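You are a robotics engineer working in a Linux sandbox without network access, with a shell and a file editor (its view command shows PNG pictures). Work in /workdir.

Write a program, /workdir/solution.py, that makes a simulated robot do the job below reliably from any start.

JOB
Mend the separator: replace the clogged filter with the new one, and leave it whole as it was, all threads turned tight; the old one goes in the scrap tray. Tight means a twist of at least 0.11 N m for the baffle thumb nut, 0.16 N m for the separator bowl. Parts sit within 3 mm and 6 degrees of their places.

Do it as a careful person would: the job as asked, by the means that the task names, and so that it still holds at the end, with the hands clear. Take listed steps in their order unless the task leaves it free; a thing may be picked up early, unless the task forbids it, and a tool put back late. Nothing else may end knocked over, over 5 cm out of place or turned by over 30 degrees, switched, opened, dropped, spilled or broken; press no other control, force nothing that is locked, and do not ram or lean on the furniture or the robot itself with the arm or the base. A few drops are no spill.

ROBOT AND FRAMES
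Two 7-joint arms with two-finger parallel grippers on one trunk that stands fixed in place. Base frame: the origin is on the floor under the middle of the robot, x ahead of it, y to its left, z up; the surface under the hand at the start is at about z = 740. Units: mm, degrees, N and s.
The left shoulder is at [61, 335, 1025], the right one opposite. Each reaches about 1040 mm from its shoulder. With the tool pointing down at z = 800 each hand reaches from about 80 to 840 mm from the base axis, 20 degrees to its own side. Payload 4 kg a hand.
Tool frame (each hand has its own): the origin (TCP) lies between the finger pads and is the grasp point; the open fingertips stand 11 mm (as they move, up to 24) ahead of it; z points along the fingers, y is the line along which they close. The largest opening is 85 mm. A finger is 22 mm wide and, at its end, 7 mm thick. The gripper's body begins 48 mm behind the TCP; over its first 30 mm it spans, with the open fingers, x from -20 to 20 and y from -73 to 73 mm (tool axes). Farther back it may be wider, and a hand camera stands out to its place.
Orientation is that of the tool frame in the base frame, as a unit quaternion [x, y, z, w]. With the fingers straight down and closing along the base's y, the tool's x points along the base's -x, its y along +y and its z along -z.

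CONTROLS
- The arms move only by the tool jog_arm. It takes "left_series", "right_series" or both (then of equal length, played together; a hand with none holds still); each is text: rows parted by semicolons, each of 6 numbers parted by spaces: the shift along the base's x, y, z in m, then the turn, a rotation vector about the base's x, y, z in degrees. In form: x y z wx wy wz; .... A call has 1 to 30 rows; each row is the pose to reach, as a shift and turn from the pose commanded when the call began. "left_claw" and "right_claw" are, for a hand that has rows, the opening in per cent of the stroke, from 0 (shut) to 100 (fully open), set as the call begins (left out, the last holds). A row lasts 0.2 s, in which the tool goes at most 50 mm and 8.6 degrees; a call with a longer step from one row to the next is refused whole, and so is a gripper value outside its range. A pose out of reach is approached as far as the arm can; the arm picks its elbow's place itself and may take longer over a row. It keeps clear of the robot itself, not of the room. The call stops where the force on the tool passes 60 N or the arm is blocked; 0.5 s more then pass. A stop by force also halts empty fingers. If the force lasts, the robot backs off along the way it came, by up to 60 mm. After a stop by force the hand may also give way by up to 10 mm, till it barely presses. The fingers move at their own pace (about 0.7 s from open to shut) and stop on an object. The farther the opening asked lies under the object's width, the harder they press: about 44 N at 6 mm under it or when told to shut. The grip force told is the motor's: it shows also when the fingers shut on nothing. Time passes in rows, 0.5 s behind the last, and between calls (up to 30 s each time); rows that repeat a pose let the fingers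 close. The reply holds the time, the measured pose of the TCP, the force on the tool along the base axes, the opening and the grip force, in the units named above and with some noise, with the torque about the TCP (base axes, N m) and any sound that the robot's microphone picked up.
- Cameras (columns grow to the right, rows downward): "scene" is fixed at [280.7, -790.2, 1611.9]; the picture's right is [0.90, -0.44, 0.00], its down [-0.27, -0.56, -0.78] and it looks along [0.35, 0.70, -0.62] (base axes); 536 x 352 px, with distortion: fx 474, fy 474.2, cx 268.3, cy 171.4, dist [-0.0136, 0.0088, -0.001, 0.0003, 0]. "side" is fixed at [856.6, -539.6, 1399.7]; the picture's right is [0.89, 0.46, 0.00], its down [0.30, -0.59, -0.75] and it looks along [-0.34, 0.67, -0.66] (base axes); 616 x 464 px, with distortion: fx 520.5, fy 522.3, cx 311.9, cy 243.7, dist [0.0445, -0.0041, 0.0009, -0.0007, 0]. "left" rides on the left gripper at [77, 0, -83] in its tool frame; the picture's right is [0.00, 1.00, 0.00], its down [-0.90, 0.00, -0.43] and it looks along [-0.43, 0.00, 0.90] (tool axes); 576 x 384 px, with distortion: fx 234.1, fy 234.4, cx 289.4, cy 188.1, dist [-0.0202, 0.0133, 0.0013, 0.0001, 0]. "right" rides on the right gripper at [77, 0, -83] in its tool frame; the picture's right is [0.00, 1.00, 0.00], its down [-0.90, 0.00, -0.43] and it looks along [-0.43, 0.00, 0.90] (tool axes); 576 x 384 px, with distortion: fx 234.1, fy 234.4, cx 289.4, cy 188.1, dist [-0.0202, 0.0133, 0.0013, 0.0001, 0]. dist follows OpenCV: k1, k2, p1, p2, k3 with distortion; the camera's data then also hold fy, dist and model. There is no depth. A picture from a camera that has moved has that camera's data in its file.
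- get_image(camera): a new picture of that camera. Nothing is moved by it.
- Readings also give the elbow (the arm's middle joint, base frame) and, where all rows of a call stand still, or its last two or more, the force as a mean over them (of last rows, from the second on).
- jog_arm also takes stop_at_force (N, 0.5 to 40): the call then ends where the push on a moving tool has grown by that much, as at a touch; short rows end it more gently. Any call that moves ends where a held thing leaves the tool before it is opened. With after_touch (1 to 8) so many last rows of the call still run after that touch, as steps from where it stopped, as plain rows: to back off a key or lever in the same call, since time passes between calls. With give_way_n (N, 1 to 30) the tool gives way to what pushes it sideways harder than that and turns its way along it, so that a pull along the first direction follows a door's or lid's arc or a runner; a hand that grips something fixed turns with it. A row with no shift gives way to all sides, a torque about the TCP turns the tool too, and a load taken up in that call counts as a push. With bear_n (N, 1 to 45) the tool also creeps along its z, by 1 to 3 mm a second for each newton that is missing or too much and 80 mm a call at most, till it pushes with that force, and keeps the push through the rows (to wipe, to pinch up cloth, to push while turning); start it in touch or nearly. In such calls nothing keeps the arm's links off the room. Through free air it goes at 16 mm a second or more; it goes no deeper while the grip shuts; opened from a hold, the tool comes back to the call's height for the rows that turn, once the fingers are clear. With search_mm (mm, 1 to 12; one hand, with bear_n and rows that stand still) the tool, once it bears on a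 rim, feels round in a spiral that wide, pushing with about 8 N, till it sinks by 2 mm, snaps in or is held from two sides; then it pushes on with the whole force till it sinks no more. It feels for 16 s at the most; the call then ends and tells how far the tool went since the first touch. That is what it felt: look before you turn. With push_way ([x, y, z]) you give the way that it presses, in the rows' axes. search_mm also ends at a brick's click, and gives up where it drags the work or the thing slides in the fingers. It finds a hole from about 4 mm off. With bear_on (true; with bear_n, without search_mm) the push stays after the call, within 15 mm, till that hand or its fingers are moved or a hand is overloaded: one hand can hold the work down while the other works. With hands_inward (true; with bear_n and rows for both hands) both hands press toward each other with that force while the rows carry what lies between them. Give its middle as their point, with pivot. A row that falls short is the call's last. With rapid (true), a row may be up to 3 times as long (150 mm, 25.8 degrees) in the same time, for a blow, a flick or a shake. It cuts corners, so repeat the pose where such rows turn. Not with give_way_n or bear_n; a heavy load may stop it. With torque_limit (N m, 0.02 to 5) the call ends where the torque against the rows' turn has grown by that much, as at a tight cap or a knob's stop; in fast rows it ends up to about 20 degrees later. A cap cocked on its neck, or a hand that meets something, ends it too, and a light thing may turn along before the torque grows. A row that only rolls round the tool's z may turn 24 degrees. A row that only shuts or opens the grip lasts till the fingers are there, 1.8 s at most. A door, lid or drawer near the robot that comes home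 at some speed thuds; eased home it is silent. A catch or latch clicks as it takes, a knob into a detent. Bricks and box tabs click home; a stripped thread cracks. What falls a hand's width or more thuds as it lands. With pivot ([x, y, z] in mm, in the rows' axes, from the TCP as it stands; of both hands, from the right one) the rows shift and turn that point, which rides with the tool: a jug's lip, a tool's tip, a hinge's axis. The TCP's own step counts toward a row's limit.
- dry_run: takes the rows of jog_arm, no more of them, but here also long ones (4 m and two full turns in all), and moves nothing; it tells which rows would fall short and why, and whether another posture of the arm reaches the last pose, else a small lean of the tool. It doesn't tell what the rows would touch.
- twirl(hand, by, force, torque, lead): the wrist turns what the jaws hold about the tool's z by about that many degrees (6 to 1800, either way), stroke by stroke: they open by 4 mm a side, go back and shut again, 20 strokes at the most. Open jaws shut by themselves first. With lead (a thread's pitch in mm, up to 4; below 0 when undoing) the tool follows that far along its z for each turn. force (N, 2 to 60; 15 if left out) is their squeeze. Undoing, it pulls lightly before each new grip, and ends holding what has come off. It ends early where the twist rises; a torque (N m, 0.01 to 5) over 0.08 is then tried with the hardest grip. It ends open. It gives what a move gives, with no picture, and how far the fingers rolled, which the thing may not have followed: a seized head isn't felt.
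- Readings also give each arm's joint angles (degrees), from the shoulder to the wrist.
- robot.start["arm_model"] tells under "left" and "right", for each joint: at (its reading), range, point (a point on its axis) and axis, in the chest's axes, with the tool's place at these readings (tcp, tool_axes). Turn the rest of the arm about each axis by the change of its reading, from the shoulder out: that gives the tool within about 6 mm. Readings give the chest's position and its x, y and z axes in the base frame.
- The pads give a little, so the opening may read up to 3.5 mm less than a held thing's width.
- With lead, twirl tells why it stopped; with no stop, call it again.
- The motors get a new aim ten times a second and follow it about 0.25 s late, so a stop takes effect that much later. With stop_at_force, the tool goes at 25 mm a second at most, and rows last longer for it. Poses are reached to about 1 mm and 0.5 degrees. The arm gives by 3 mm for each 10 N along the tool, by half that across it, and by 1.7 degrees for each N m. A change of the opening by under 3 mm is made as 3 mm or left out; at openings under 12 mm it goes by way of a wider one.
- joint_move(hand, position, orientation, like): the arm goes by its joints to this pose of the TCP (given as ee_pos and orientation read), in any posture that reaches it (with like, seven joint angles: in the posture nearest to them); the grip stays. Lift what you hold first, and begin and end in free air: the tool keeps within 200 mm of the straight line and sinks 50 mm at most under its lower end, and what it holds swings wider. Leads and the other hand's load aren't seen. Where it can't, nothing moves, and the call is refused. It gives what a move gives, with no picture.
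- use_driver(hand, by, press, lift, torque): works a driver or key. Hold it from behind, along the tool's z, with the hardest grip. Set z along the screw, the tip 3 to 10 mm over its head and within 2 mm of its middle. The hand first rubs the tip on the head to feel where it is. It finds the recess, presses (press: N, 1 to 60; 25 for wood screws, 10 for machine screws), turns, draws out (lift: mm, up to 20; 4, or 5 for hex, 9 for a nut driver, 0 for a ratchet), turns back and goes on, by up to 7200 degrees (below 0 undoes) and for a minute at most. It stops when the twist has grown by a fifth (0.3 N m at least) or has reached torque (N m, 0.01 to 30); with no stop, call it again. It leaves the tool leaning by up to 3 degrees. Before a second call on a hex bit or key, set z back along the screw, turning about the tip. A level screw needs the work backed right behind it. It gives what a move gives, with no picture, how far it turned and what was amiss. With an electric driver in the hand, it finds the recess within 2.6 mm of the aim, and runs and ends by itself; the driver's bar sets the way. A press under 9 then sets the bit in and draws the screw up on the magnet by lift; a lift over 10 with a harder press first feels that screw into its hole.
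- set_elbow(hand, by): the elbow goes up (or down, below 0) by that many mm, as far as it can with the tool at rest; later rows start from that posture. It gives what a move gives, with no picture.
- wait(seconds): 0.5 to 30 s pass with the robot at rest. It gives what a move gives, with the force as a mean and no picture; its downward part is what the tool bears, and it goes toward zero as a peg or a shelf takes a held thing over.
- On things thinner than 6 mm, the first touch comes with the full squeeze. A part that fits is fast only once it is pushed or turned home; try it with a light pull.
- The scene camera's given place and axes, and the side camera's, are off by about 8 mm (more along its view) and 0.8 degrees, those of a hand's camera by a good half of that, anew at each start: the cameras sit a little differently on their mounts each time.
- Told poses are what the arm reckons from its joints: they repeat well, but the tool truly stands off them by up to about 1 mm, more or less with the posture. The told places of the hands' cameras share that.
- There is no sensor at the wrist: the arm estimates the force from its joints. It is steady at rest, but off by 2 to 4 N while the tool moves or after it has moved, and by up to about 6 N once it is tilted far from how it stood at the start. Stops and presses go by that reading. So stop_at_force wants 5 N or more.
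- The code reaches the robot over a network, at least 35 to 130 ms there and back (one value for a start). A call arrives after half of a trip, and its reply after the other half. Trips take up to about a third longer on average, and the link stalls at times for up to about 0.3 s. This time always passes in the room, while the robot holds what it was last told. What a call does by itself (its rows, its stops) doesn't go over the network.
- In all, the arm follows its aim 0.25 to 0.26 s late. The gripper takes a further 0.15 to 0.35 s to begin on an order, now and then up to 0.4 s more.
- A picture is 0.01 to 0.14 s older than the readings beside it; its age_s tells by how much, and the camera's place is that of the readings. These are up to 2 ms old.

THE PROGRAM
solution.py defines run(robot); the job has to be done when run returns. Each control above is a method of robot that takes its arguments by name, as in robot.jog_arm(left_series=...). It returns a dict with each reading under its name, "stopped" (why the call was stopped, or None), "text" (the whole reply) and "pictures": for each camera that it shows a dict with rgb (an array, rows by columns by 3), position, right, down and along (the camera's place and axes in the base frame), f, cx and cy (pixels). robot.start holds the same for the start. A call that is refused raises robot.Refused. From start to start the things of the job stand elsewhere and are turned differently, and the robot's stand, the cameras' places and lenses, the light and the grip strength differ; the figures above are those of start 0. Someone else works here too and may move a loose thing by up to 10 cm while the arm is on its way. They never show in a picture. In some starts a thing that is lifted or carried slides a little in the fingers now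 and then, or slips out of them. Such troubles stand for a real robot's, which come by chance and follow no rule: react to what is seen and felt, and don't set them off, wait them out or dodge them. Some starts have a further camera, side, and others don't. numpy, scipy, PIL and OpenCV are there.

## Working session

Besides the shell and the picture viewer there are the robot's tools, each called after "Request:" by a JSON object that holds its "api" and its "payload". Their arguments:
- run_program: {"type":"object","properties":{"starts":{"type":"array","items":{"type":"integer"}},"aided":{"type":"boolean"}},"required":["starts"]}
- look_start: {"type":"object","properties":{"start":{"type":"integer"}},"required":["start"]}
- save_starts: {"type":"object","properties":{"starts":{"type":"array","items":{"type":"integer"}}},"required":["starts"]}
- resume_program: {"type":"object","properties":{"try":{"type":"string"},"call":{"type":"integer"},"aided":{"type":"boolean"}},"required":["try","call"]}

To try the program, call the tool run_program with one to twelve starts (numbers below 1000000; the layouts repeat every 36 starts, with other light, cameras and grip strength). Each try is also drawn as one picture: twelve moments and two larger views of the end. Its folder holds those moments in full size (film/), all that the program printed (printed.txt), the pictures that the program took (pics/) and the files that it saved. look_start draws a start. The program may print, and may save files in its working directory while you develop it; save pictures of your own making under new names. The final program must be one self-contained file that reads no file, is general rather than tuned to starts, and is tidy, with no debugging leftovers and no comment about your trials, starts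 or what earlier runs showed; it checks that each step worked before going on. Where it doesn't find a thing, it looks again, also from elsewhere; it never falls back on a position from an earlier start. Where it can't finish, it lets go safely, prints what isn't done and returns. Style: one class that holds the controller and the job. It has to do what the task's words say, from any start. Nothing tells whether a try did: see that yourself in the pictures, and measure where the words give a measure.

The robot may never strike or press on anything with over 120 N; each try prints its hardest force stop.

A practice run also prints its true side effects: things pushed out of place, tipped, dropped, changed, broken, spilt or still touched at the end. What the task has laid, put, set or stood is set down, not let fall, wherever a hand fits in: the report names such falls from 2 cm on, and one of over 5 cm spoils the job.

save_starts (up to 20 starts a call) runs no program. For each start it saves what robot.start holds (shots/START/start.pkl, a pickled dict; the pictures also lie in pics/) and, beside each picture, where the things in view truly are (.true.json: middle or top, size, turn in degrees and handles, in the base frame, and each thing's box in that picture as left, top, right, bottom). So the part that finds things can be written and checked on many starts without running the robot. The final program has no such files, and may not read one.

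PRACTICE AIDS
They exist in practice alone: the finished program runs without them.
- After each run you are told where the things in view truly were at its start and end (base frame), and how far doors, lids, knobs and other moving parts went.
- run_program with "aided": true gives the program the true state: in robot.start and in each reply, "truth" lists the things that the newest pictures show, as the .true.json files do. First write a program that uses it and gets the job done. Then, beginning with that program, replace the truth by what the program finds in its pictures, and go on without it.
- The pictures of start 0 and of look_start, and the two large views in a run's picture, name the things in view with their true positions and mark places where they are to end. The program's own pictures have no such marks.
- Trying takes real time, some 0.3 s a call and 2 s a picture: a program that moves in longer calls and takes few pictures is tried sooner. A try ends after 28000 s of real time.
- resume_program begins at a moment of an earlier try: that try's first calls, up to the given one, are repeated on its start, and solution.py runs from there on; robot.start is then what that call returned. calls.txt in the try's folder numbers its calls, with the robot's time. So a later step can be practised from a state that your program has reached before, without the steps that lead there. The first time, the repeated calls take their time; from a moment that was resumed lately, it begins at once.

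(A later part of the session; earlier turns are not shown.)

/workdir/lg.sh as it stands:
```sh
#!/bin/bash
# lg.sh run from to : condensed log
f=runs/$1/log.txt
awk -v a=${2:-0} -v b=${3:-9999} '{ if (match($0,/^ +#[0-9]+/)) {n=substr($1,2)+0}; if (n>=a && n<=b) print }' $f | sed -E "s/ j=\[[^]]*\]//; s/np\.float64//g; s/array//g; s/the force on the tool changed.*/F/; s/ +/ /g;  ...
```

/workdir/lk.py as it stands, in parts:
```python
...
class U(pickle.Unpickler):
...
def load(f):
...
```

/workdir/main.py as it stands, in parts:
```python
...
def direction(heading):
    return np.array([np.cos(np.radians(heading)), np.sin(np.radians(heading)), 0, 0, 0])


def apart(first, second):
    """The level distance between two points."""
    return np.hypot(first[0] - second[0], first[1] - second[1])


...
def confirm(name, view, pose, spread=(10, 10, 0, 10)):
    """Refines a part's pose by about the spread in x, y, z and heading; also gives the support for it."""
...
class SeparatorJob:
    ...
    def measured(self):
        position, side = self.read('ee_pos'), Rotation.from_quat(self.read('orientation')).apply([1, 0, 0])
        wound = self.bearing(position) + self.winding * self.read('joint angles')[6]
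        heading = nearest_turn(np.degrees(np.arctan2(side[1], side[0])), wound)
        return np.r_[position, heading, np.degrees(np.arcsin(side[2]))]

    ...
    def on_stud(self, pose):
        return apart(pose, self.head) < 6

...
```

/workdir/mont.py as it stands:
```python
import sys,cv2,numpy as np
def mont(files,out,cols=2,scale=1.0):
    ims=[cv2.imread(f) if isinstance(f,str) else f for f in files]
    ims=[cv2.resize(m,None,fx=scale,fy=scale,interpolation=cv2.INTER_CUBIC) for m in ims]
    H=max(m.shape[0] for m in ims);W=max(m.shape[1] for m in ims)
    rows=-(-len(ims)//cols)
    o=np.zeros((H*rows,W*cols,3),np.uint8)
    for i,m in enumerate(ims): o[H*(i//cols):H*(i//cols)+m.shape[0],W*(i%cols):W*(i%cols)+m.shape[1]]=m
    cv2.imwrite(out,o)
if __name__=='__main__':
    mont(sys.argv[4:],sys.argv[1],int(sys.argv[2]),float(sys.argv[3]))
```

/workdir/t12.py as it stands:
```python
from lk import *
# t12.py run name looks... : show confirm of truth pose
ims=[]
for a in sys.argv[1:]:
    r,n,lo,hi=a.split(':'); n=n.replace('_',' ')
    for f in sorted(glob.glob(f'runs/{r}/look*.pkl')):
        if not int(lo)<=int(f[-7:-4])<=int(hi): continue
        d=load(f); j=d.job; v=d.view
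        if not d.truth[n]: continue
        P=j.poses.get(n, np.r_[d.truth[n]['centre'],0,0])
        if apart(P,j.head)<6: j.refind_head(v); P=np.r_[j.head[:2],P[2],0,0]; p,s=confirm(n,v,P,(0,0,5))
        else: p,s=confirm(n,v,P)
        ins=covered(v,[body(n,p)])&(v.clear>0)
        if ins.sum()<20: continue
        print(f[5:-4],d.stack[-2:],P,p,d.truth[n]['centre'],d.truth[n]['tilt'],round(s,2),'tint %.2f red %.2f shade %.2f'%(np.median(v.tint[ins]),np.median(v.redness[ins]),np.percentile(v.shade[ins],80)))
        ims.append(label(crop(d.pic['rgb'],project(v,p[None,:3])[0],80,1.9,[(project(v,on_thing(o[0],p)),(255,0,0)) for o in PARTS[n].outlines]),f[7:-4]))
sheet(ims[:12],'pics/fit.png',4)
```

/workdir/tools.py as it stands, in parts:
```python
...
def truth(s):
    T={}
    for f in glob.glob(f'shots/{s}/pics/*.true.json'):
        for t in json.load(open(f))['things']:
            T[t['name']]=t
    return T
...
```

Request:
{"api": "run_program", "payload": {"starts": [19,35,6,51,52,54,56,57], "aided": true}}

```text
start 19: the program ran to its end; ended at 765 s after 430 calls; force stops 0; side effects: none; picture: runs/021_start19/film.png
truly, at the start (base frame, mm): new filter middle [745.0, 41.0, 761.0], turned 13.0 degrees; baffle thumb nut middle [665.0, 0.0, 826.0], turned -90.0 degrees; separator bowl middle [665.0, 0.0, 820.0], turned -90.0 degrees; clogged filter middle [665.0, 0.0, 807.0], turned -90.0 degrees; trap scrap top [665.0, 230.0, 752.0], turned -90.0 degrees; scrap tray middle [665.0, 230.0, 759.0], turned -90.0 degrees; separator head middle [665.0, 0.0, 790.0], turned -90.0 degrees; separator project board middle [655.0, 0.0, 752.0], turned -90.0 degrees
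truly, at the end (base frame, mm): new filter middle [665.0, 1.0, 807.0], turned 16.0 degrees; baffle thumb nut middle [665.0, 1.0, 826.0], turned -128.0 degrees; separator bowl middle [665.0, 1.0, 820.0], turned 167.0 degrees; clogged filter middle [672.0, 234.0, 765.0], turned -106.0 degrees; trap scrap top [666.0, 232.0, 752.0], turned -90.0 degrees; separator head middle [665.0, 1.0, 790.0], turned -89.0 degrees; separator project board middle [655.0, 1.0, 752.0], turned -90.0 degrees; scrap tray middle [666.0, 232.0, 759.0], turned -90.0 degrees; separator leaflet middle [934.0, -37.0, 873.0], turned -87.0 degrees
The filter is replaced; the nut and the bowl are tight.
cpu 8

start 35: the program ran to its end; ended at 841 s after 468 calls; force stops 0; side effects: none; picture: runs/021_start35/film.png
truly, at the start (base frame, mm): new filter middle [728.0, -71.0, 761.0], turned -169.0 degrees; baffle thumb nut middle [715.0, 50.0, 826.0], turned -90.0 degrees; separator bowl middle [715.0, 50.0, 820.0], turned -90.0 degrees; clogged filter middle [715.0, 50.0, 807.0], turned -90.0 degrees; trap scrap top [715.0, 280.0, 752.0], turned -90.0 degrees; scrap tray middle [715.0, 280.0, 759.0], turned -90.0 degrees; separator head middle [715.0, 50.0, 790.0], turned -90.0 degrees
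truly, at the end (base frame, mm): new filter middle [715.0, 50.0, 807.0], turned 178.0 degrees; baffle thumb nut middle [715.0, 50.0, 826.0], turned -91.0 degrees; separator bowl middle [715.0, 50.0, 820.0], turned 68.0 degrees; clogged filter middle [715.0, 275.0, 765.0], turned -120.0 degrees; trap scrap top [715.0, 280.0, 752.0], turned -90.0 degrees; separator head middle [715.0, 50.0, 790.0], turned -89.0 degrees; separator project board middle [705.0, 50.0, 752.0], turned -90.0 degrees; scrap tray middle [715.0, 280.0, 759.0], turned -90.0 degrees; separator leaflet middle [973.0, 66.0, 873.0], turned -89.0 degrees
!! 229 the new filter has shifted in the fingers
The filter is replaced; the nut and the bowl are tight.
cpu 9

start 6: the program ran to its end; ended at 790 s after 437 calls; force stops 0; side effects: none; picture: runs/021_start6/film.png
truly, at the start (base frame, mm): new filter middle [767.0, -262.0, 761.0], turned 150.0 degrees; baffle thumb nut middle [715.0, -100.0, 826.0], turned -90.0 degrees; separator bowl middle [715.0, -100.0, 820.0], turned -90.0 degrees; clogged filter middle [715.0, -100.0, 807.0], turned -90.0 degrees; trap scrap top [715.0, 130.0, 752.0], turned -90.0 degrees; separator head middle [715.0, -100.0, 790.0], turned -90.0 degrees; scrap tray middle [715.0, 130.0, 759.0], turned -90.0 degrees; separator project board middle [705.0, -100.0, 752.0], turned -90.0 degrees
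truly, at the end (base frame, mm): new filter middle [714.0, -100.0, 807.0], turned 165.0 degrees; baffle thumb nut middle [714.0, -100.0, 826.0], turned -47.0 degrees; separator bowl middle [714.0, -100.0, 820.0], turned 141.0 degrees; clogged filter middle [719.0, 132.0, 765.0], turned -123.0 degrees; trap scrap top [715.0, 131.0, 752.0], turned -90.0 degrees; separator head middle [714.0, -100.0, 790.0], turned -89.0 degrees; separator project board middle [704.0, -100.0, 752.0], turned -90.0 degrees; scrap tray middle [715.0, 131.0, 759.0], turned -90.0 degrees; separator leaflet middle [984.0, -85.0, 873.0], turned -88.0 degrees
The filter is replaced; the nut and the bowl are tight.
cpu 9

start 51: the program ran to its end; ended at 828 s after 491 calls; force stops 0; side effects: none; picture: runs/021_start51/film.png
truly, at the start (base frame, mm): new filter middle [638.0, -18.0, 761.0], turned 118.0 degrees; baffle thumb nut middle [665.0, -100.0, 826.0], turned -90.0 degrees; separator bowl middle [665.0, -100.0, 820.0], turned -90.0 degrees; clogged filter middle [665.0, -100.0, 807.0], turned -90.0 degrees; trap scrap top [665.0, 130.0, 752.0], turned -90.0 degrees; scrap tray middle [665.0, 130.0, 759.0], turned -90.0 degrees; separator head middle [665.0, -100.0, 790.0], turned -90.0 degrees; separator project board middle [655.0, -100.0, 752.0], turned -90.0 degrees
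truly, at the end (base frame, mm): new filter middle [666.0, -99.0, 807.0], turned 133.0 degrees; baffle thumb nut middle [666.0, -100.0, 826.0], turned -141.0 degrees; separator bowl middle [666.0, -100.0, 820.0], turned 75.0 degrees; clogged filter middle [669.0, 130.0, 765.0], turned -90.0 degrees; trap scrap top [666.0, 131.0, 752.0], turned -90.0 degrees; separator head middle [666.0, -100.0, 790.0], turned -89.0 degrees; separator project board middle [656.0, -100.0, 752.0], turned -90.0 degrees; scrap tray middle [666.0, 131.0, 759.0], turned -90.0 degrees; separator leaflet middle [942.0, -82.0, 873.0], turned -92.0 degrees
!! 239 the new filter has shifted in the fingers
The filter is replaced; the nut and the bowl are tight.
cpu 9

start 52: the program ran to its end; ended at 830 s after 481 calls; force stops 0; side effects: none; picture: runs/021_start52/film.png
truly, at the start (base frame, mm): new filter middle [616.0, -13.0, 761.0], turned -143.0 degrees; baffle thumb nut middle [665.0, -100.0, 826.0], turned -90.0 degrees; separator bowl middle [665.0, -100.0, 820.0], turned -90.0 degrees; clogged filter middle [665.0, -100.0, 807.0], turned -90.0 degrees; trap scrap top [665.0, 130.0, 752.0], turned -90.0 degrees; scrap tray middle [665.0, 130.0, 759.0], turned -90.0 degrees; separator head middle [665.0, -100.0, 790.0], turned -90.0 degrees; separator project board middle [655.0, -100.0, 752.0], turned -90.0 degrees
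truly, at the end (base frame, mm): new filter middle [664.0, -100.0, 807.0], turned -128.0 degrees; baffle thumb nut middle [664.0, -100.0, 826.0], turned -135.0 degrees; separator bowl middle [664.0, -100.0, 820.0], turned 149.0 degrees; clogged filter middle [667.0, 131.0, 765.0], turned -120.0 degrees; trap scrap top [664.0, 130.0, 752.0], turned -90.0 degrees; separator head middle [664.0, -100.0, 790.0], turned -89.0 degrees; separator project board middle [654.0, -100.0, 752.0], turned -90.0 degrees; scrap tray middle [664.0, 130.0, 759.0], turned -90.0 degrees; separator leaflet middle [931.0, -87.0, 873.0], turned -93.0 degrees
The filter is replaced; the nut and the bowl are tight.
cpu 7

start 54: the program ran to its end; ended at 931 s after 551 calls; force stops 0; side effects: trap head was pushed out of place; picture: runs/021_start54/film.png
truly, at the start (base frame, mm): new filter middle [612.0, -106.0, 761.0], turned 68.0 degrees; baffle thumb nut middle [665.0, -50.0, 826.0], turned -90.0 degrees; separator bowl middle [665.0, -50.0, 820.0], turned -90.0 degrees; clogged filter middle [665.0, -50.0, 807.0], turned -90.0 degrees; trap scrap top [665.0, 180.0, 752.0], turned -90.0 degrees; scrap tray middle [665.0, 180.0, 759.0], turned -90.0 degrees; separator head middle [665.0, -50.0, 790.0], turned -90.0 degrees; separator project board middle [655.0, -50.0, 752.0], turned -90.0 degrees
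truly, at the end (base frame, mm): new filter middle [629.0, -171.0, 807.0], turned 76.0 degrees; baffle thumb nut middle [629.0, -172.0, 826.0], turned 148.0 degrees; separator bowl middle [629.0, -172.0, 824.0], turned 79.0 degrees; clogged filter middle [672.0, 182.0, 765.0], turned -97.0 degrees; trap scrap top [662.0, 179.0, 752.0], turned -90.0 degrees; separator project board middle [651.0, -51.0, 752.0], turned -90.0 degrees; separator head middle [629.0, -172.0, 790.0], turned -91.0 degrees; scrap tray middle [662.0, 179.0, 759.0], turned -90.0 degrees; separator leaflet middle [939.0, -85.0, 873.0], turned -88.0 degrees
!! 197 the old filter is not where it was expected
!! 405 the bowl has shifted in the fingers
!! 415 the bowl is not where it was expected
!! 433 the bowl is not where it was expected
!! 450 the bowl was not found
!! 475 the fingers did not close on the bowl
!! 500 the bowl is not where it was expected
!! 520 the bowl was not found
!! 547 the fingers did not close on the bowl
Stopped: the fingers did not close on the bowl. Not done: screw the bowl on tight.
cpu 17

start 56: the program ran to its end; ended at 796 s after 445 calls; force stops 0; side effects: none; picture: runs/021_start56/film.png
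truly, at the start (base frame, mm): new filter middle [730.0, -192.0, 761.0], turned 107.0 degrees; baffle thumb nut middle [665.0, -50.0, 826.0], turned -90.0 degrees; separator bowl middle [665.0, -50.0, 820.0], turned -90.0 degrees; clogged filter middle [665.0, -50.0, 807.0], turned -90.0 degrees; trap scrap top [665.0, 180.0, 752.0], turned -90.0 degrees; scrap tray middle [665.0, 180.0, 759.0], turned -90.0 degrees; separator head middle [665.0, -50.0, 790.0], turned -90.0 degrees; separator project board middle [655.0, -50.0, 752.0], turned -90.0 degrees
truly, at the end (base frame, mm): new filter middle [665.0, -51.0, 807.0], turned 122.0 degrees; baffle thumb nut middle [665.0, -50.0, 826.0], turned -109.0 degrees; separator bowl middle [665.0, -50.0, 820.0], turned 117.0 degrees; clogged filter middle [669.0, 182.0, 765.0], turned -106.0 degrees; trap scrap top [665.0, 180.0, 752.0], turned -90.0 degrees; separator head middle [665.0, -50.0, 790.0], turned -89.0 degrees; separator project board middle [655.0, -50.0, 752.0], turned -90.0 degrees; scrap tray middle [665.0, 180.0, 759.0], turned -90.0 degrees; separator leaflet middle [934.0, -56.0, 873.0], turned -87.0 degrees
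The filter is replaced; the nut and the bowl are tight.
cpu 7

start 57: the program ran to its end; ended at 959 s after 587 calls; force stops 0; side effects: trap head was pushed out of place; picture: runs/021_start57/film.png
truly, at the start (base frame, mm): new filter middle [744.0, -185.0, 761.0], turned 137.0 degrees; baffle thumb nut middle [665.0, -100.0, 826.0], turned -90.0 degrees; separator bowl middle [665.0, -100.0, 820.0], turned -90.0 degrees; clogged filter middle [665.0, -100.0, 807.0], turned -90.0 degrees; trap scrap top [665.0, 130.0, 752.0], turned -90.0 degrees; separator head middle [665.0, -100.0, 790.0], turned -90.0 degrees; separator project board middle [655.0, -100.0, 752.0], turned -90.0 degrees; scrap tray middle [665.0, 130.0, 759.0], turned -90.0 degrees
truly, at the end (base frame, mm): new filter middle [633.0, -222.0, 807.0], turned 152.0 degrees; baffle thumb nut middle [633.0, -222.0, 826.0], turned 126.0 degrees; separator bowl middle [633.0, -222.0, 824.0], turned 168.0 degrees; clogged filter middle [669.0, 130.0, 765.0], turned -90.0 degrees; trap scrap top [665.0, 130.0, 752.0], turned -90.0 degrees; separator project board middle [655.0, -100.0, 752.0], turned -90.0 degrees; separator head middle [633.0, -222.0, 790.0], turned -90.0 degrees; scrap tray middle [665.0, 130.0, 759.0], turned -90.0 degrees; separator leaflet middle [933.0, -95.0, 873.0], turned -93.0 degrees
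!! 431 the bowl has shifted in the fingers
!! 441 the bowl is not where it was expected
!! 461 the bowl was not found
!! 486 the arm could not get to where it had to
!! 514 the fingers did not close on the bowl
!! 539 the bowl is not where it was expected
!! 559 the bowl was not found
!! 583 the fingers did not close on the bowl
Stopped: the fingers did not close on the bowl. Not done: screw the bowl on tight.
cpu 17
```

```bash
cd /workdir && W=250 ./lg.sh 021_start54 392 412; echo; W=250 ./lg.sh 021_start57 418 434
```

```text
 #392 jog_arm[1] t=705.0 p=[654.6, -37.0, 871.2] F=[1.6, -0.2, -0.5] Tz=0.05 gap=39.1/22.3 {} ['HOLD bow [-3.3 0.6 -0.6] tilt 0']
 #393 jog_arm[1] t=706.0 p=[661.6, -49.8, 870.7] F=[0.7, 0.6, 0.5] Tz=0.17 gap=39.1/22.3 {} ['HOLD bow [-3.4 0.7 -0.1] tilt 0']
 #394 wait[] t=707.1 p=[661.7, -50.0, 870.7] F=[0.7, 0.6, 0.4] Tz=0.17 gap=39.1/21.9 ['HOLD bow [-3.4 0.5 -0.1] tilt 0']
 #395 jog_arm[1] t=708.0 p=[662.7, -50.5, 870.9] F=[0.5, 0.4, 0.3] Tz=0.31 gap=39.1/22.2 {} ['HOLD bow [-3.2 0.1 0.1] tilt 0']
 #396 wait[] t=709.1 p=[662.7, -50.5, 870.9] F=[0.5, 0.4, 0.3] Tz=0.3 gap=39.1/22.1 ['HOLD bow [-3.2 0.1 0.1] tilt 0']
 #397 jog_arm[1] t=710.0 p=[662.2, -50.4, 870.9] F=[0.5, 0.4, 0.1] Tz=0.19 gap=39.1/22.8 {} ['HOLD bow [-3.7 -0.1 0.1] tilt 0']
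 #398 wait[] t=711.2 p=[661.6, -50.1, 871.6] F=[0.9, 0.4, 0.1] Tz=0.2 gap=39.1/22.1 ['HOLD bow [-3.3 0.5 -0.2] tilt 0']
 #399 jog_arm[1] t=712.0 p=[663.2, -50.0, 870.3] F=[0.9, 0.0, 0.5] Tz=0.12 gap=39.1/22.2 {} ['HOLD bow [-3.9 0.3 -0.5] tilt 0']
 #400 wait[] t=713.2 p=[663.3, -50.1, 870.2] F=[1.0, 0.3, 0.5] Tz=0.15 gap=39.1/22.6 ['HOLD bow [-3.9 0.1 -0.6] tilt 0']
 #401 jog_arm[1] t=714.0 p=[661.6, -50.7, 871.1] F=[1.4, 0.6, 0.4] Tz=0.08 gap=39.1/22.1 {} ['HOLD bow [-3. -0. -0.7] tilt 0']
 #402 wait[] t=715.2 p=[661.7, -50.3, 871.1] F=[1.3, 0.7, 0.4] Tz=0.08 gap=39.1/22.7 ['HOLD bow [-3.3 0.3 0.3] tilt 0']
 #403 jog_arm[24] t=720.6 p=[662.4, -50.5, 835.5] F=[1.1, 1.0, -0.5] Tz=0.26 gap=39.1/22.1 {'stop_at_force': 6} ['HOLD bow [-3.8 -0.3 -0.3] tilt 0']
 #404 jog_arm[11] t=723.3 p=[663.4, -49.8, 826.1] F=[2.0, 2.3, -2.1] Tz=0.01 gap=39.1/21.6 {'stop_at_force': 6} ['HOLD bow [-4.1 0.3 0.3] tilt 2', "stopped in row 10 (right hand): F
 #405 jog_arm[5] t=725.0 p=[663.2, -49.8, 826.1] F=[4.3, 2.9, 4.5] Tz=0.16 gap=39.1/22.0 {'stop_at_force': 6} ['HOLD bow [-4. 0.4 0.3] tilt 3']
< lower [(51.69)] False 789.92
!! 405 RuntimeError('the bowl has shifted in the fingers')
> let_go [] call 405
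> set_down [] call 405
< best_stance ['bowl'] [ 630.06 -170.9 783.99 29.93 0. ] 
 #406 jog_arm[5] t=726.8 p=[660.2, -50.6, 917.1] F=[0.7, 0.6, -2.5] Tz=0.09 gap=39.1/22.2 {} ['HOLD bow [-4.1 0.6 0.3] tilt 3']
 #407 jog_arm[11] t=729.6 p=[628.2, -171.0, 845.1] F=[1.1, 0.9, -2.2] Tz=0.12 gap=39.1/22.1 {} ['HOLD bow [-3.9 0.3 0.3] tilt 2']
 #408 wait[] t=730.9 p=[628.2, -170.8, 845.0] F=[1.1, 0.9, -2.2] Tz=0.11 gap=39.1/21.8 ['HOLD bow [-4. 0.4 0.2] tilt 2']
 LOOK 409 [ 628.2 -170.8 845. 29.8 -0.3] [('bowl', [627.0, -172.0, 844.0], 2), ('nut', [627.0, -172.0, 846.0], 2), ('old filter', [672.0, 182.0, 765.0], 0), ('new filter', [628.0, -171.0, 827.0], 2)]
< note_loose_things [] None ({'old filter': ([673.74, 183.46, 765. , 0. , 0. ]), 'new filter': ([664.13, -49.28, 807. , 0. , 0. ]), 'nut': ([664.42, -49.08, 825.99, 0. , 0. ])}, ([666., 182., 770., 90., 0.]))
< best_stance ['bowl'] [ 630.06 -170.9 783.99 29.93 0. ] 
 #410 jog_arm[24] t=735.7 p=[629.1, -171.1, 825.4] F=[1.3, 1.8, -1.1] Tz=0.07 gap=39.1/22.5 {'stop_at_force': 6} ['HOLD bow [-2.8 0.7 -0.4] tilt 1', "stopped in row 18 (right hand): F
 #411 jog_arm[24] t=737.3 p=[629.1, -171.0, 825.2] F=[1.0, 2.1, -1.2] Tz=0.09 gap=39.1/22.2 {'stop_at_force': 6} ['HOLD bow [-2.9 0.8 0.4] tilt 0', "stopped in row 4 (right hand): F
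< lower [(106.88)] True 789.04
 #412 jog_arm[1] t=738.6 p=[629.1, -171.9, 825.5] F=[1.0, 2.2, 0.7] Tz=0.1 gap=52.4/0.0 {claw: 61.17} 

 #418 jog_arm[10] t=726.8 p=[666.8, -101.5, 916.2] F=[0.1, 1.7, 0.3] Tz=0.02 gap=39.9/27.1 {} ['HOLD bow [-0.7 -0.7 0. ] tilt 0']
 #419 wait[] t=727.8 p=[666.9, -101.8, 916.6] F=[0.0, 1.5, 0.5] Tz=0.03 gap=39.9/26.8 ['HOLD bow [-1. -0. -0.6] tilt 0']
 LOOK 420 [ 666.9 -101.8 916.6 14.93 0. ] [('bowl', [666.0, -102.0, 915.0], 0), ('nut', [665.0, -100.0, 826.0], 0), ('old filter', [669.0, 130.0, 765.0], 0), ('new filter', [666.0, -100.0, 807.0], 0)]
< refind_head [] None [ 665.87 -101.85 784. 90.63 0. ]
 #421 jog_arm[1] t=728.7 p=[662.4, -87.8, 915.8] F=[-0.9, 2.0, 0.5] Tz=-0.02 gap=39.9/27.4 {} ['HOLD bow [-0.5 0.1 -0.4] tilt 0']
 #422 jog_arm[24] t=734.0 p=[662.1, -87.3, 880.0] F=[-0.4, 0.8, 3.0] Tz=0.09 gap=39.9/27.6 {'stop_at_force': 6} ['HOLD bow [-1.1 -0.6 -0.2] tilt 0']
 #423 jog_arm[23] t=736.9 p=[662.8, -87.0, 869.6] F=[-2.5, 0.5, 2.9] Tz=0.16 gap=39.9/27.0 {'stop_at_force': 6} ['HOLD bow [-0.8 -0.2 0.4] tilt 0', "stopped in row 12 (right hand): F
 #424 jog_arm[16] t=738.4 p=[662.7, -86.9, 869.6] F=[-0.9, 2.0, 2.2] Tz=0.14 gap=39.9/27.1 {'stop_at_force': 6} ['HOLD bow [-0.8 -0.1 0.4] tilt 0', "stopped in row 5 (right hand): F
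< lower [(70.40)] True 832.20
< gauge_slide [] None [0.07 0. 2.36]
 #425 jog_arm[1] t=739.2 p=[662.3, -86.9, 873.0] F=[1.0, 1.0, 3.1] Tz=-0.07 gap=39.9/26.4 {} ['HOLD bow [-0.4 0. -0.4] tilt 0']
 #426 jog_arm[1] t=740.0 p=[665.3, -102.2, 872.3] F=[-1.9, 0.3, 1.1] Tz=-0.09 gap=39.9/27.1 {} ['HOLD bow [-1.3 -0.5 -0.1] tilt 0']
 #427 wait[] t=741.1 p=[665.7, -102.6, 872.5] F=[-1.1, 0.5, 1.0] Tz=-0.04 gap=39.9/26.8 ['HOLD bow [-0.6 -0.8 0.1] tilt 0']
 #428 jog_arm[1] t=741.9 p=[665.8, -101.3, 872.4] F=[-2.1, 0.7, 1.1] Tz=-0.12 gap=39.9/27.1 {} ['HOLD bow [-0.8 -0.5 0. ] tilt 0']
 #429 wait[] t=743.0 p=[665.8, -101.7, 872.4] F=[-2.1, 0.7, 1.1] Tz=-0.11 gap=39.9/27.2 ['HOLD bow [-0.7 -0.9 0. ] tilt 0']
 #430 jog_arm[24] t=748.3 p=[665.6, -101.6, 836.7] F=[-1.3, 1.3, 2.3] Tz=0.07 gap=39.9/27.1 {'stop_at_force': 6} ['HOLD bow [-0.5 -0.7 -0.7] tilt 0']
 #431 jog_arm[11] t=751.1 p=[665.9, -100.8, 826.4] F=[-1.9, 1.7, 8.1] Tz=0.11 gap=39.9/27.2 {'stop_at_force': 6} ['HOLD bow [-1. -0. 0.] tilt 0']
< lower [(51.51)] False 788.75
!! 431 RuntimeError('the bowl has shifted in the fingers')
> let_go [] call 431
> set_down [] call 431
< best_stance ['bowl'] [ 633.54 -222.62 785.56 14.99 0.11] 
 #432 jog_arm[5] t=752.8 p=[665.1, -101.8, 917.5] F=[-2.8, 1.3, -2.2] Tz=-0.09 gap=39.9/26.8 {} ['HOLD bow [-1.2 -0.1 0.1] tilt 1']
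 #433 jog_arm[10] t=755.4 p=[633.3, -222.5, 845.9] F=[-0.6, -0.6, -0.2] Tz=-0.02 gap=39.9/27.5 {} ['HOLD bow [-1.2 -0.8 -0.5] tilt 1']
 #434 wait[] t=756.4 p=[633.3, -222.2, 845.8] F=[-0.7, -0.7, -0.1] Tz=-0.02 gap=39.9/27.2 ['HOLD bow [-1.3 -0.5 -0.6] tilt 1']
 LOOK 435 [ 633.3 -222.2 845.8 14.93 -0.26] [('bowl', [632.0, -222.0, 844.0], 1), ('nut', [632.0, -222.0, 845.0], 1), ('old filter', [669.0, 130.0, 765.0], 0), ('new filter', [633.0, -222.0, 827.0], 1)]
< note_loose_things [] None ({'old filter': ([669.89, 128.94, 765. , 0. , 0. ]), 'new filter': ([ 665.82, -102.1 , 807. , 0. , 0. ]), 'nut': ([ 666.28, -101.8 , 825.61, 0. , 0. ])}, ([666., 130., 770., 90., 0.]))
< best_stance ['bowl'] [ 633.54 -222.62 785.56 14.99 0.11] 
```

```bash
cd /workdir && W=250 ./lg.sh 021_start35 218 231; echo; W=250 ./lg.sh 021_start51 228 241; echo; W=250 ./lg.sh 021_start54 190 200
```

```text
 #218 jog_arm[12] t=412.9 p=[713.7, 56.2, 862.7] F=[-0.2, 1.6, 0.2] Tz=-0.32 gap=21.6/27.5 {'stop_at_force': 6} ['HOLD new [ 0.4 -0.3 -0.3] tilt 1', "stopped in row 5 (left hand): F
< lower [(35.53)] True 831.59
< gauge_slide [] None [-1.34 0. 18.19]
 #219 jog_arm[1] t=413.6 p=[713.1, 55.9, 866.2] F=[0.3, 1.1, 0.7] Tz=-0.23 gap=21.6/27.5 {} ['HOLD new [-0.2 -0.4 0.5] tilt 1']
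 #220 jog_arm[1] t=414.4 p=[710.0, 51.9, 866.2] F=[-0.9, 1.7, 0.2] Tz=-0.27 gap=21.6/27.7 {} ['HOLD new [-0.2 -0.4 0.5] tilt 1']
 #221 wait[] t=415.4 p=[710.0, 51.9, 865.8] F=[-1.1, 1.6, 0.5] Tz=-0.31 gap=21.6/27.6 ['HOLD new [-0. -0.4 0.1] tilt 1']
 #222 jog_arm[1] t=416.2 p=[710.5, 51.1, 865.7] F=[-0.4, 0.1, 0.7] Tz=-0.25 gap=21.6/27.8 {} ['HOLD new [ 0.5 -0.3 0.2] tilt 0']
 #223 wait[] t=417.2 p=[710.5, 51.1, 865.9] F=[-0.4, 0.1, 0.8] Tz=-0.25 gap=21.6/27.7 ['HOLD new [ 0.4 -0.3 0.4] tilt 0']
 #224 jog_arm[1] t=418.0 p=[711.0, 52.2, 864.5] F=[-1.6, 0.3, 0.5] Tz=-0.17 gap=21.6/27.1 {} ['HOLD new [ 0.4 -0.1 -0.1] tilt 0']
 #225 wait[] t=419.0 p=[711.2, 51.7, 865.4] F=[-2.0, 0.4, 0.1] Tz=-0.15 gap=21.6/27.4 ['HOLD new [-0.4 -0.4 0.6] tilt 0']
 #226 jog_arm[1] t=419.8 p=[710.8, 51.8, 866.0] F=[-1.3, -0.1, 0.1] Tz=-0.3 gap=21.6/27.6 {} ['HOLD new [ 0. -0.6 0.3] tilt 1']
 #227 wait[] t=420.8 p=[710.8, 51.7, 865.8] F=[-1.2, 0.0, 0.2] Tz=-0.29 gap=21.6/27.7 ['HOLD new [ 0.1 -0.7 0.1] tilt 1']
 #228 jog_arm[24] t=426.2 p=[711.0, 52.4, 830.0] F=[0.2, 0.5, -0.6] Tz=-0.22 gap=21.6/27.5 {'stop_at_force': 6} ['HOLD new [0.2 0. 0.4] tilt 1']
 #229 jog_arm[7] t=428.1 p=[711.1, 51.7, 825.0] F=[-1.4, 0.9, 4.9] Tz=-0.13 gap=21.6/27.5 {'stop_at_force': 6} ['HOLD new [-0.3 -0.5 0.2] tilt 1']
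< lower [(46.09)] False 794.28
!! 229 RuntimeError('the new filter has shifted in the fingers')
> let_go [] call 229
> set_down [] call 229
< best_stance ['new filter'] [623.42 -35.69 778.7 -44.98 18.14] 
 #230 jog_arm[4] t=429.6 p=[710.2, 51.6, 882.1] F=[-0.7, 0.0, -1.6] Tz=-0.14 gap=21.6/27.1 {} ['HOLD new [-0.4 -0.6 0.3] tilt 1']
 #231 jog_arm[10] t=432.4 p=[623.3, -35.2, 809.4] F=[-1.0, 0.6, 0.4] Tz=-0.26 gap=21.6/27.8 {} ['HOLD new [ 0.3 -0.7 -0.2] tilt 0']

 #228 jog_arm[1] t=393.7 p=[668.1, -100.8, 866.3] F=[1.9, -0.9, 1.8] Tz=0.01 gap=21.3/25.7 {} ['HOLD new [-1.7 -0.2 -0.1] tilt 0']
 #229 wait[] t=394.7 p=[668.0, -100.5, 866.3] F=[1.9, -0.9, 1.8] Tz=0.03 gap=21.3/25.7 ['HOLD new [-1.5 0.1 -0.1] tilt 0']
 #230 jog_arm[1] t=395.5 p=[666.7, -100.2, 866.3] F=[1.7, -0.7, 0.8] Tz=-0.12 gap=21.3/25.7 {} ['HOLD new [-1.2 0.3 -0.1] tilt 0']
 #231 wait[] t=396.6 p=[666.7, -100.2, 866.2] F=[1.8, -0.8, 0.7] Tz=-0.13 gap=21.3/25.6 ['HOLD new [-1.2 0.3 -0.2] tilt 0']
 #232 jog_arm[1] t=397.3 p=[667.7, -99.3, 866.3] F=[1.2, 0.1, 1.1] Tz=-0.11 gap=21.3/25.8 {} ['HOLD new [-1.2 0.2 -0.1] tilt 0']
 #233 wait[] t=398.4 p=[667.9, -99.6, 866.6] F=[1.1, 0.3, 0.5] Tz=-0.1 gap=21.3/26.0 ['HOLD new [-1.5 -0.1 0.2] tilt 0']
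 #234 jog_arm[1] t=399.1 p=[667.9, -99.6, 866.6] F=[1.2, 0.4, 0.5] Tz=-0.12 gap=21.3/25.9 {} ['HOLD new [-1.5 -0.1 0.2] tilt 0']
 #235 wait[] t=400.2 p=[667.9, -99.6, 866.6] F=[1.1, 0.4, 0.5] Tz=-0.11 gap=21.3/25.5 ['HOLD new [-1.5 -0.1 0.2] tilt 0']
 #236 jog_arm[1] t=401.0 p=[667.6, -100.7, 866.4] F=[1.4, -0.5, 1.1] Tz=-0.04 gap=21.3/26.2 {} ['HOLD new [-1.2 -0.2 0. ] tilt 0']
 #237 wait[] t=402.0 p=[667.4, -100.4, 865.7] F=[0.9, 0.3, 0.5] Tz=-0.01 gap=21.3/26.4 ['HOLD new [-1. -0.1 0.3] tilt 0']
 #238 jog_arm[24] t=407.6 p=[667.7, -100.5, 831.1] F=[0.6, -0.3, -0.1] Tz=-0.19 gap=21.3/26.0 {'stop_at_force': 6} ['HOLD new [-1.3 -0. -0.3] tilt 0']
 #239 jog_arm[7] t=409.5 p=[668.0, -100.2, 825.5] F=[-1.1, -0.4, 5.3] Tz=-0.05 gap=21.3/25.6 {'stop_at_force': 6} ['HOLD new [-1.5 0.3 0.1] tilt 0']
< lower [(45.29)] False 794.07
!! 239 RuntimeError('the new filter has shifted in the fingers')
> let_go [] call 239
> set_down [] call 239
< best_stance ['new filter'] [579.03 -11.33 779.4 -15. -0.34] 
 #240 jog_arm[4] t=411.1 p=[667.1, -100.8, 882.9] F=[2.1, -0.7, 0.1] Tz=-0.05 gap=21.3/25.7 {} ['HOLD new [-0.8 -0.5 -0.5] tilt 0']
 #241 jog_arm[10] t=413.6 p=[578.9, -11.0, 811.1] F=[2.6, -0.6, 0.0] Tz=-0.24 gap=21.3/26.1 {} ['HOLD new [-1.6 -0.5 -0.3] tilt 0']

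 #190 wait[] t=367.0 p=[658.6, 177.0, 812.2] F=[0.5, -0.2, 0.5] Tz=-0.02 gap=22.1/22.6 ['HOLD old [0.5 0.1 0.2] tilt 18']
 LOOK 191 [658.6 177. 812.2 30.04 18.11] [('bowl', [554.0, -50.0, 783.0], 0), ('nut', [693.0, -156.0, 754.0], 0), ('old filter', [664.0, 180.0, 795.0], 18), ('new filter', [612.0, -106.0, 761.0], 0)]
< note_loose_things [] None ({'new filter': ([ 611.34, -105.5 , 761. , 0. , 0. ]), 'bowl': ([553.94, -49.13, 783.25, 0. , 0. ]), 'nut': ([ 692.84, -154.79, 754. , 0. , 0. ])}, ([666., 182., 770., 90., 0.]))
< best_stance ['old filter'] [661.15 179.21 784.98 29.93 17.92] 
 #192 jog_arm[24] t=372.9 p=[659.6, 177.4, 784.8] F=[0.4, 0.5, 1.9] Tz=0.04 gap=22.1/22.1 {'stop_at_force': 6} ['HOLD old [ 0.4 0.5 -0.3] tilt 18', "stopped in row 24 (right hand): F
 #193 jog_arm[12] t=374.7 p=[659.1, 177.3, 784.7] F=[0.3, 0.4, 2.2] Tz=-0.04 gap=22.1/22.4 {'stop_at_force': 6} ['HOLD old [ 0.8 0.6 -0.2] tilt 18', "stopped in row 6 (right hand): F
< lower [(44.22)] True 751.71
 #194 jog_arm[1] t=375.9 p=[659.1, 177.4, 784.6] F=[0.4, 0.2, 0.9] Tz=0.09 gap=34.0/0.1 {claw: 40.0} 
 #195 jog_arm[2] t=377.0 p=[659.2, 176.9, 808.3] F=[1.9, 0.3, -0.4] Tz=0.1 gap=34.0/0.1 {} 
 #196 wait[] t=378.1 p=[659.1, 176.9, 807.8] F=[1.4, 0.2, -0.5] Tz=0.17 gap=34.0/0.0 
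 LOOK 197 [659.1 176.9 807.8 30.18 17.94] [('bowl', [554.0, -50.0, 783.0], 0), ('nut', [693.0, -156.0, 754.0], 0), ('old filter', [675.0, 183.0, 765.0], 0), ('new filter', [612.0, -106.0, 761.0], 0)]
!! 197 RuntimeError('the old filter is not where it was expected')
> let_go [] call 197
 #198 wait[] t=379.5 p=[659.1, 176.9, 807.9] F=[1.5, 0.3, -0.5] Tz=0.18 gap=34.0/0.0 
 #199 jog_arm[1] t=380.8 p=[659.1, 176.9, 807.9] F=[1.5, 0.3, -0.6] Tz=0.17 gap=43.9/0.0 {claw: 51.76} 
 #200 jog_arm[5] t=382.5 p=[658.9, 177.3, 893.5] F=[0.5, 1.8, 1.2] Tz=-0.1 gap=43.9/0.1 {} 
< let_go [] None 
> locate ['old filter', 0] call 200
```

```bash
cd /workdir && W=220 ./lg.sh 021_start54 372 391; grep -h 'calibrate' runs/021_start54/log.txt | tail -1 | cut -c1-250; for f in runs/02[01]_*/log.txt; do python3 - $f <<'E'
import sys,re
out=sys.argv[1][5:-8]+' '; cur=None
for l in open(sys.argv[1]):
    if l.startswith('> lay_on'): cur=1; out+=' | '+l.split("'")[1][:3]+':'
    elif l.startswith(('< lay_on','!!')): cur=None
    elif cur and l.startswith('< lower'): out+=' %s%.1f'%('' if 'True' in l else 'F',float(l.split()[-1]))
print(out[:260])
E
done
```

```text
 #372 jog_arm[17] t=674.8 p=[553.9, -49.4, 848.5] F=[-0.6, 1.0, 1.8] Tz=0.1 gap=52.0/0.1 {} 
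 #373 wait[] t=676.0 p=[553.9, -49.3, 848.2] F=[-0.6, 1.0, 1.8] Tz=0.09 gap=52.0/0.1 
 LOOK 374 [553.9 -49.3 848.2 45.28 0. ] [('bowl', [554.0, -50.0, 783.0], 0), ('nut', [665.0, -50.0, 826.0], 0), ('old filter', [675.0, 183.0, 765.0], 0), ('new filter', [665.0, -50.0, 807.0], 0)]
< recheck ['bowl'] [553.79 -48.75 783.25 0. 0. ] 
 #375 jog_arm[1] t=677.0 p=[553.9, -49.3, 848.3] F=[-0.5, 1.0, 1.8] Tz=0.09 gap=52.0/0.2 {} 
 #376 wait[] t=678.2 p=[553.9, -49.3, 848.3] F=[-0.6, 1.0, 1.8] Tz=0.1 gap=52.0/0.0 
 #377 jog_arm[13] t=681.5 p=[553.2, -48.0, 783.6] F=[1.1, 1.2, 1.2] Tz=0.0 gap=51.6/0.1 {'stop_at_force': 8} 
 #378 wait[] t=682.6 p=[553.2, -48.1, 783.5] F=[1.1, 1.2, 1.1] Tz=0.0 gap=52.0/0.1 
 #379 jog_arm[1] t=683.5 p=[554.2, -48.8, 783.3] F=[0.8, 1.1, 0.7] Tz=0.08 gap=52.0/0.0 {} 
 #380 wait[] t=684.6 p=[554.2, -48.7, 783.3] F=[0.8, 1.2, 0.8] Tz=0.1 gap=52.0/0.0 
 #381 wait[] t=685.8 p=[554.2, -48.7, 783.3] F=[0.8, 1.2, 0.8] Tz=0.09 gap=52.0/0.0 
 LOOK 382 [554.2 -48.7 783.3 44.77 0. ] [('bowl', [554.0, -50.0, 783.0], 0), ('nut', [665.0, -50.0, 826.0], 0), ('old filter', [675.0, 183.0, 765.0], 0), ('new filter', [665.0, -50.0, 807.0], 0)]
< recheck ['bowl'] [556. -46.72 783.25 0. 0. ] 
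 #383 jog_arm[1] t=687.3 p=[554.5, -48.5, 784.4] F=[0.9, 0.6, 2.5] Tz=0.05 gap=39.6/22.3 {claw: 35.29} 
< take ['bowl'] None (([ 2.32, -0. , 1.15]), (0.0))
< pick ['bowl'] None 
> lay_on ['bowl'] call 383
< best_stance ['bowl'] [662.41 -50.23 833.35 29.93 0. ] 
 #384 jog_arm[4] t=688.8 p=[553.9, -48.5, 844.9] F=[-0.2, 1.1, 0.8] Tz=-0.04 gap=39.6/22.0 {} ['HOLD bow [-3.3 -0.3 -0.2] tilt 0']
 #385 jog_arm[10] t=691.4 p=[662.2, -50.2, 916.4] F=[0.6, 0.8, -0.4] Tz=0.05 gap=39.6/22.4 {} ['HOLD bow [-3.8 0.1 -0.7] tilt 0']
 #386 wait[] t=692.6 p=[662.4, -50.5, 916.8] F=[0.5, 0.7, -0.4] Tz=0.04 gap=39.1/22.8 ['HOLD bow [-2.9 0.2 -0.3] tilt 0']
 LOOK 387 [662.4 -50.5 916.8 30.13 -0.08] [('bowl', [662.0, -51.0, 916.0], 0), ('nut', [665.0, -50.0, 826.0], 0), ('old filter', [675.0, 183.0, 765.0], 0), ('new filter', [665.0, -50.0, 807.0], 0)]
< refind_head [] None [664.33 -49.04 784. 90.55 0. ]
 #388 jog_arm[1] t=693.7 p=[654.7, -36.6, 917.3] F=[1.8, 0.3, 0.0] Tz=0.06 gap=39.1/22.5 {} ['HOLD bow [-3.6 0.9 -0.8] tilt 0']
 #389 jog_arm[24] t=699.1 p=[654.6, -37.3, 881.7] F=[1.4, 0.8, 0.4] Tz=0.01 gap=39.1/22.2 {'stop_at_force': 6} ['HOLD bow [-3.2 0.3 -0.4] tilt 0']
 #390 jog_arm[24] t=702.5 p=[655.0, -36.9, 868.1] F=[1.4, 0.1, 1.1] Tz=0.18 gap=39.1/22.3 {'stop_at_force': 6} ['HOLD bow [-3.7 0.4 -1. ] tilt 0', "stopped in row 14 (right hand): F
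 #391 jog_arm[17] t=704.2 p=[654.7, -36.8, 868.0] F=[1.2, 0.0, 0.8] Tz=0.3 gap=39.1/22.5 {'stop_at_force': 6} ['HOLD bow [-3.5 0.7 -0.1] tilt 0', "stopped in row 5 (right hand): F
< lower [(72.90)] True 831.63
< gauge_slide [] None [ 2.32 -0. 0.79]
< calibrate [] None (array([ 1.79,  6.16,  0.08, -0.39, -0.15,  0.25]), array([664.27, -49.35, 764.  ,  -0.07,   0.  ]), array([664.21, -49.29, 784.  ,  -0.07,   0.  ]))
020_start1  | new: 832.0 794.0 | nut: 831.9 829.9 830.0 827.5 | bow: 832.1 788.9
020_start19  | new: 831.8 829.6 794.1 | nut: 831.7 827.5 | bow: 847.1 833.6 833.3 832.8 831.2 830.3 831.1 832.8 833.1 832.4 831.7 830.8 829.9 829.7 830.0 831.0 831.7 831.7 832.9 833.5 | bow: 832.2 788.7
020_start2  | new: 832.3 793.9 | nut: 831.7 F827.5 827.8 | bow: 849.4 788.8
020_start30  | new: 828.7 793.9 | nut: 831.8 827.7 | bow: 832.0 788.7
020_start35  | new: 831.9 F794.1 830.4 794.0 | nut: 831.9 827.5 | bow: | bow: | bow: | bow: | bow: | bow: | bow: 832.5 F788.6 788.9
020_start6  | new: 831.8 794.0 | nut: 831.9 827.4 | bow: 831.8 789.0
021_start19  | new: 831.8 794.1 | nut: 831.6 827.6 | bow: 831.9 788.9
021_start35  | new: 831.6 F794.3 | new: 832.0 793.9 | nut: 832.1 827.4 | bow: 832.0 788.8
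021_start51  | new: 831.9 F794.1 | new: 831.7 794.1 | nut: 831.8 827.4 | bow: 831.9 788.9
021_start52  | new: 832.0 793.9 | nut: 831.8 827.5 | bow: 831.8 788.6
021_start54  | new: 831.9 829.8 830.7 794.4 | nut: 831.5 827.5 | bow: 831.6 F789.9
021_start56  | new: 831.9 794.1 | nut: 831.8 827.6 | bow: 832.2 788.5
021_start57  | new: 832.1 793.9 | nut: 832.1 827.7 | bow: 832.2 F788.8
021_start6  | new: 831.7 794.2 | nut: 832.0 827.5 | bow: 831.6 788.9
```

```bash
cd /workdir && cat > t17.py <<'E'
from lk import *
# errors (tool x,y) of high and low rechecks in pick
for f in sorted(glob.glob(f'runs/{sys.argv[1]}/look*.pkl')):
    d=U(open(f,'rb')).load()
    if d['stack'][-2:]!=['pick','recheck']: continue
    d=load(f); j=d.job; st=j.measured()
    n=min(j.poses,key=lambda k:apart(j.poses[k],st)+100*j.on_stud(j.poses[k])); P=j.poses[n]
    if n!=sys.argv[2] or not d.truth[n]: continue
    p,s=confirm(n,d.view,P); e=p[:2]-d.truth[n]['centre'][:2]
    print(f[5:-4] if st[2]>810 else '   low',np.array([e@direction(st[3])[:2],e@direction(st[3]+90)[:2]]),round(s,2),round(st[4]),end='' if st[2]>810 else '\n')
E
python3 t17.py '02[01]_*' bowl; python3 t12.py 021_start54:bowl:374:382 021_start57:bowl:405:419 020_start1:bowl:380:470| cut -c1-200
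```

```text
020_start1/look377 [ 0.24 -1.  ] 0.61 0   low [ 0.23 -0.72] 0.62 0
020_start19/look367 [0.44 0.15] 0.62 0   low [0.79 0.22] 0.64 0
020_start19/look612 [0.44 0.45] 0.76 -20   low [0.5  0.33] 0.56 -20
020_start19/look648 [0.59 0.56] 0.57 0   low [0.86 0.76] 0.59 0
020_start2/look348 [-0.37 -0.38] 0.58 0   low [-0.21 -0.48] 0.48 0
020_start30/look359 [-0.27  0.97] 0.54 0   low [0.19 0.74] 0.56 0
020_start35/look368 [ 0.3  -0.55] 0.54 0   low [ 0.17 -0.81] 0.54 0
020_start35/look397 [ 0.53 -0.42] 0.53 0   low [ 0.41 -0.78] 0.54 0
020_start35/look427 [ 0.69 -0.31] 0.49 0   low [ 0.52 -0.27] 0.55 0
020_start35/look456 [ 0.43 -1.06] 0.55 0   low [ 0.59 -1.02] 0.56 0
020_start35/look485 [ 0.6  -0.57] 0.52 0   low [ 0.43 -0.7 ] 0.56 0
020_start35/look514 [ 0.07 -0.51] 0.55 0   low [-0.02 -0.58] 0.57 0
020_start35/look545 [ 0.23 -0.75] 0.56 0   low [ 0.1  -0.76] 0.58 0
020_start6/look443 [-1.3   0.44] 0.61 0   low [-1.43  0.49] 0.61 0
021_start19/look350 [1.02 0.41] 0.59 0   low [1.   0.59] 0.66 0
021_start35/look384 [ 0.09 -0.81] 0.53 0   low [ 0.19 -0.8 ] 0.56 0
021_start51/look401 [ 1.89 -0.97] 0.64 0   low [ 1.88 -1.08] 0.64 0
021_start52/look387 [-0.53  0.89] 0.58 0   low [-0.54  0.8 ] 0.65 0
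021_start54/look374 [0.75 1.03] 0.45 0   low [3.73 0.92] 0.38 0
021_start54/look433 [-10.35  -1.33] 0.24 0021_start54/look500 [-34.08   0.02] 0.18 55021_start56/look362 [-0.36  0.04] 0.47 0   low [-0.5   0.45] 0.57 0
021_start57/look409 [ 0.39 -1.51] 0.62 0   low [ 0.67 -1.69] 0.51 0
021_start57/look539 [-14.49  -4.91] 0.2 0021_start6/look354 [-1.41  0.56] 0.63 0   low [-1.77  0.57] 0.65 0
021_start54/look374 ['pick', 'recheck'] [553.94 -49.13 783.25   0.     0.  ] [553.79 -48.75 783.25   0.     0.  ] [554.0, -50.0, 783.0] 0 0.45 tint 0.04 red 0.92 shade 1.37
021_start54/look382 ['pick', 'recheck'] [553.79 -48.75 783.25   0.     0.  ] [556.   -46.72 783.25   0.     0.  ] [554.0, -50.0, 783.0] 0 0.38 tint 0.04 red 0.92 shade 1.75
021_start57/look405 ['tighten', 'inspect'] [ 633.5  -223.11  783.25    0.      0.  ] [ 633.58 -223.12  783.25    0.      0.  ] [633.0, -222.0, 783.0] 0 0.67 tint 0.06 red 0.90 shade 1.13
021_start57/look409 ['pick', 'recheck'] [ 633.5  -223.11  783.25    0.      0.  ] [ 633.78 -223.35  783.25    0.      0.  ] [633.0, -222.0, 783.0] 0 0.62 tint 0.06 red 0.88 shade 1.33
021_start57/look415 ['pick', 'recheck'] [ 633.78 -223.35  783.25    0.      0.  ] [ 634.09 -223.45  783.25    0.      0.  ] [633.0, -222.0, 783.0] 0 0.51 tint 0.05 red 0.89 shade 1.25
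020_start1/look383 ['pick', 'recheck'] [ 554.72 -152.74  783.25    0.      0.  ] [ 554.55 -152.51  783.25    0.      0.  ] [554.0, -152.0, 783.0] 0 0.62 tint 0.01 red 0.93 shade 1.90
020_start1/look410 ['reach_round', 'inspect'] [ 666.1  -151.02  823.55    0.      0.  ] [ 666.1  -151.02  824.      0.      0.  ] [666.0, -150.0, 824.0] 0 0.71 tint 0.00 red 0.96 shade 1.36
020_start1/look463 ['tighten', 'inspect'] [ 666.1  -150.56  824.      0.      0.  ] [ 666.1  -150.56  819.57    0.      0.  ] [665.0, -150.0, 820.0] 0 0.69 tint -0.00 red 0.97 shade 1.37
```

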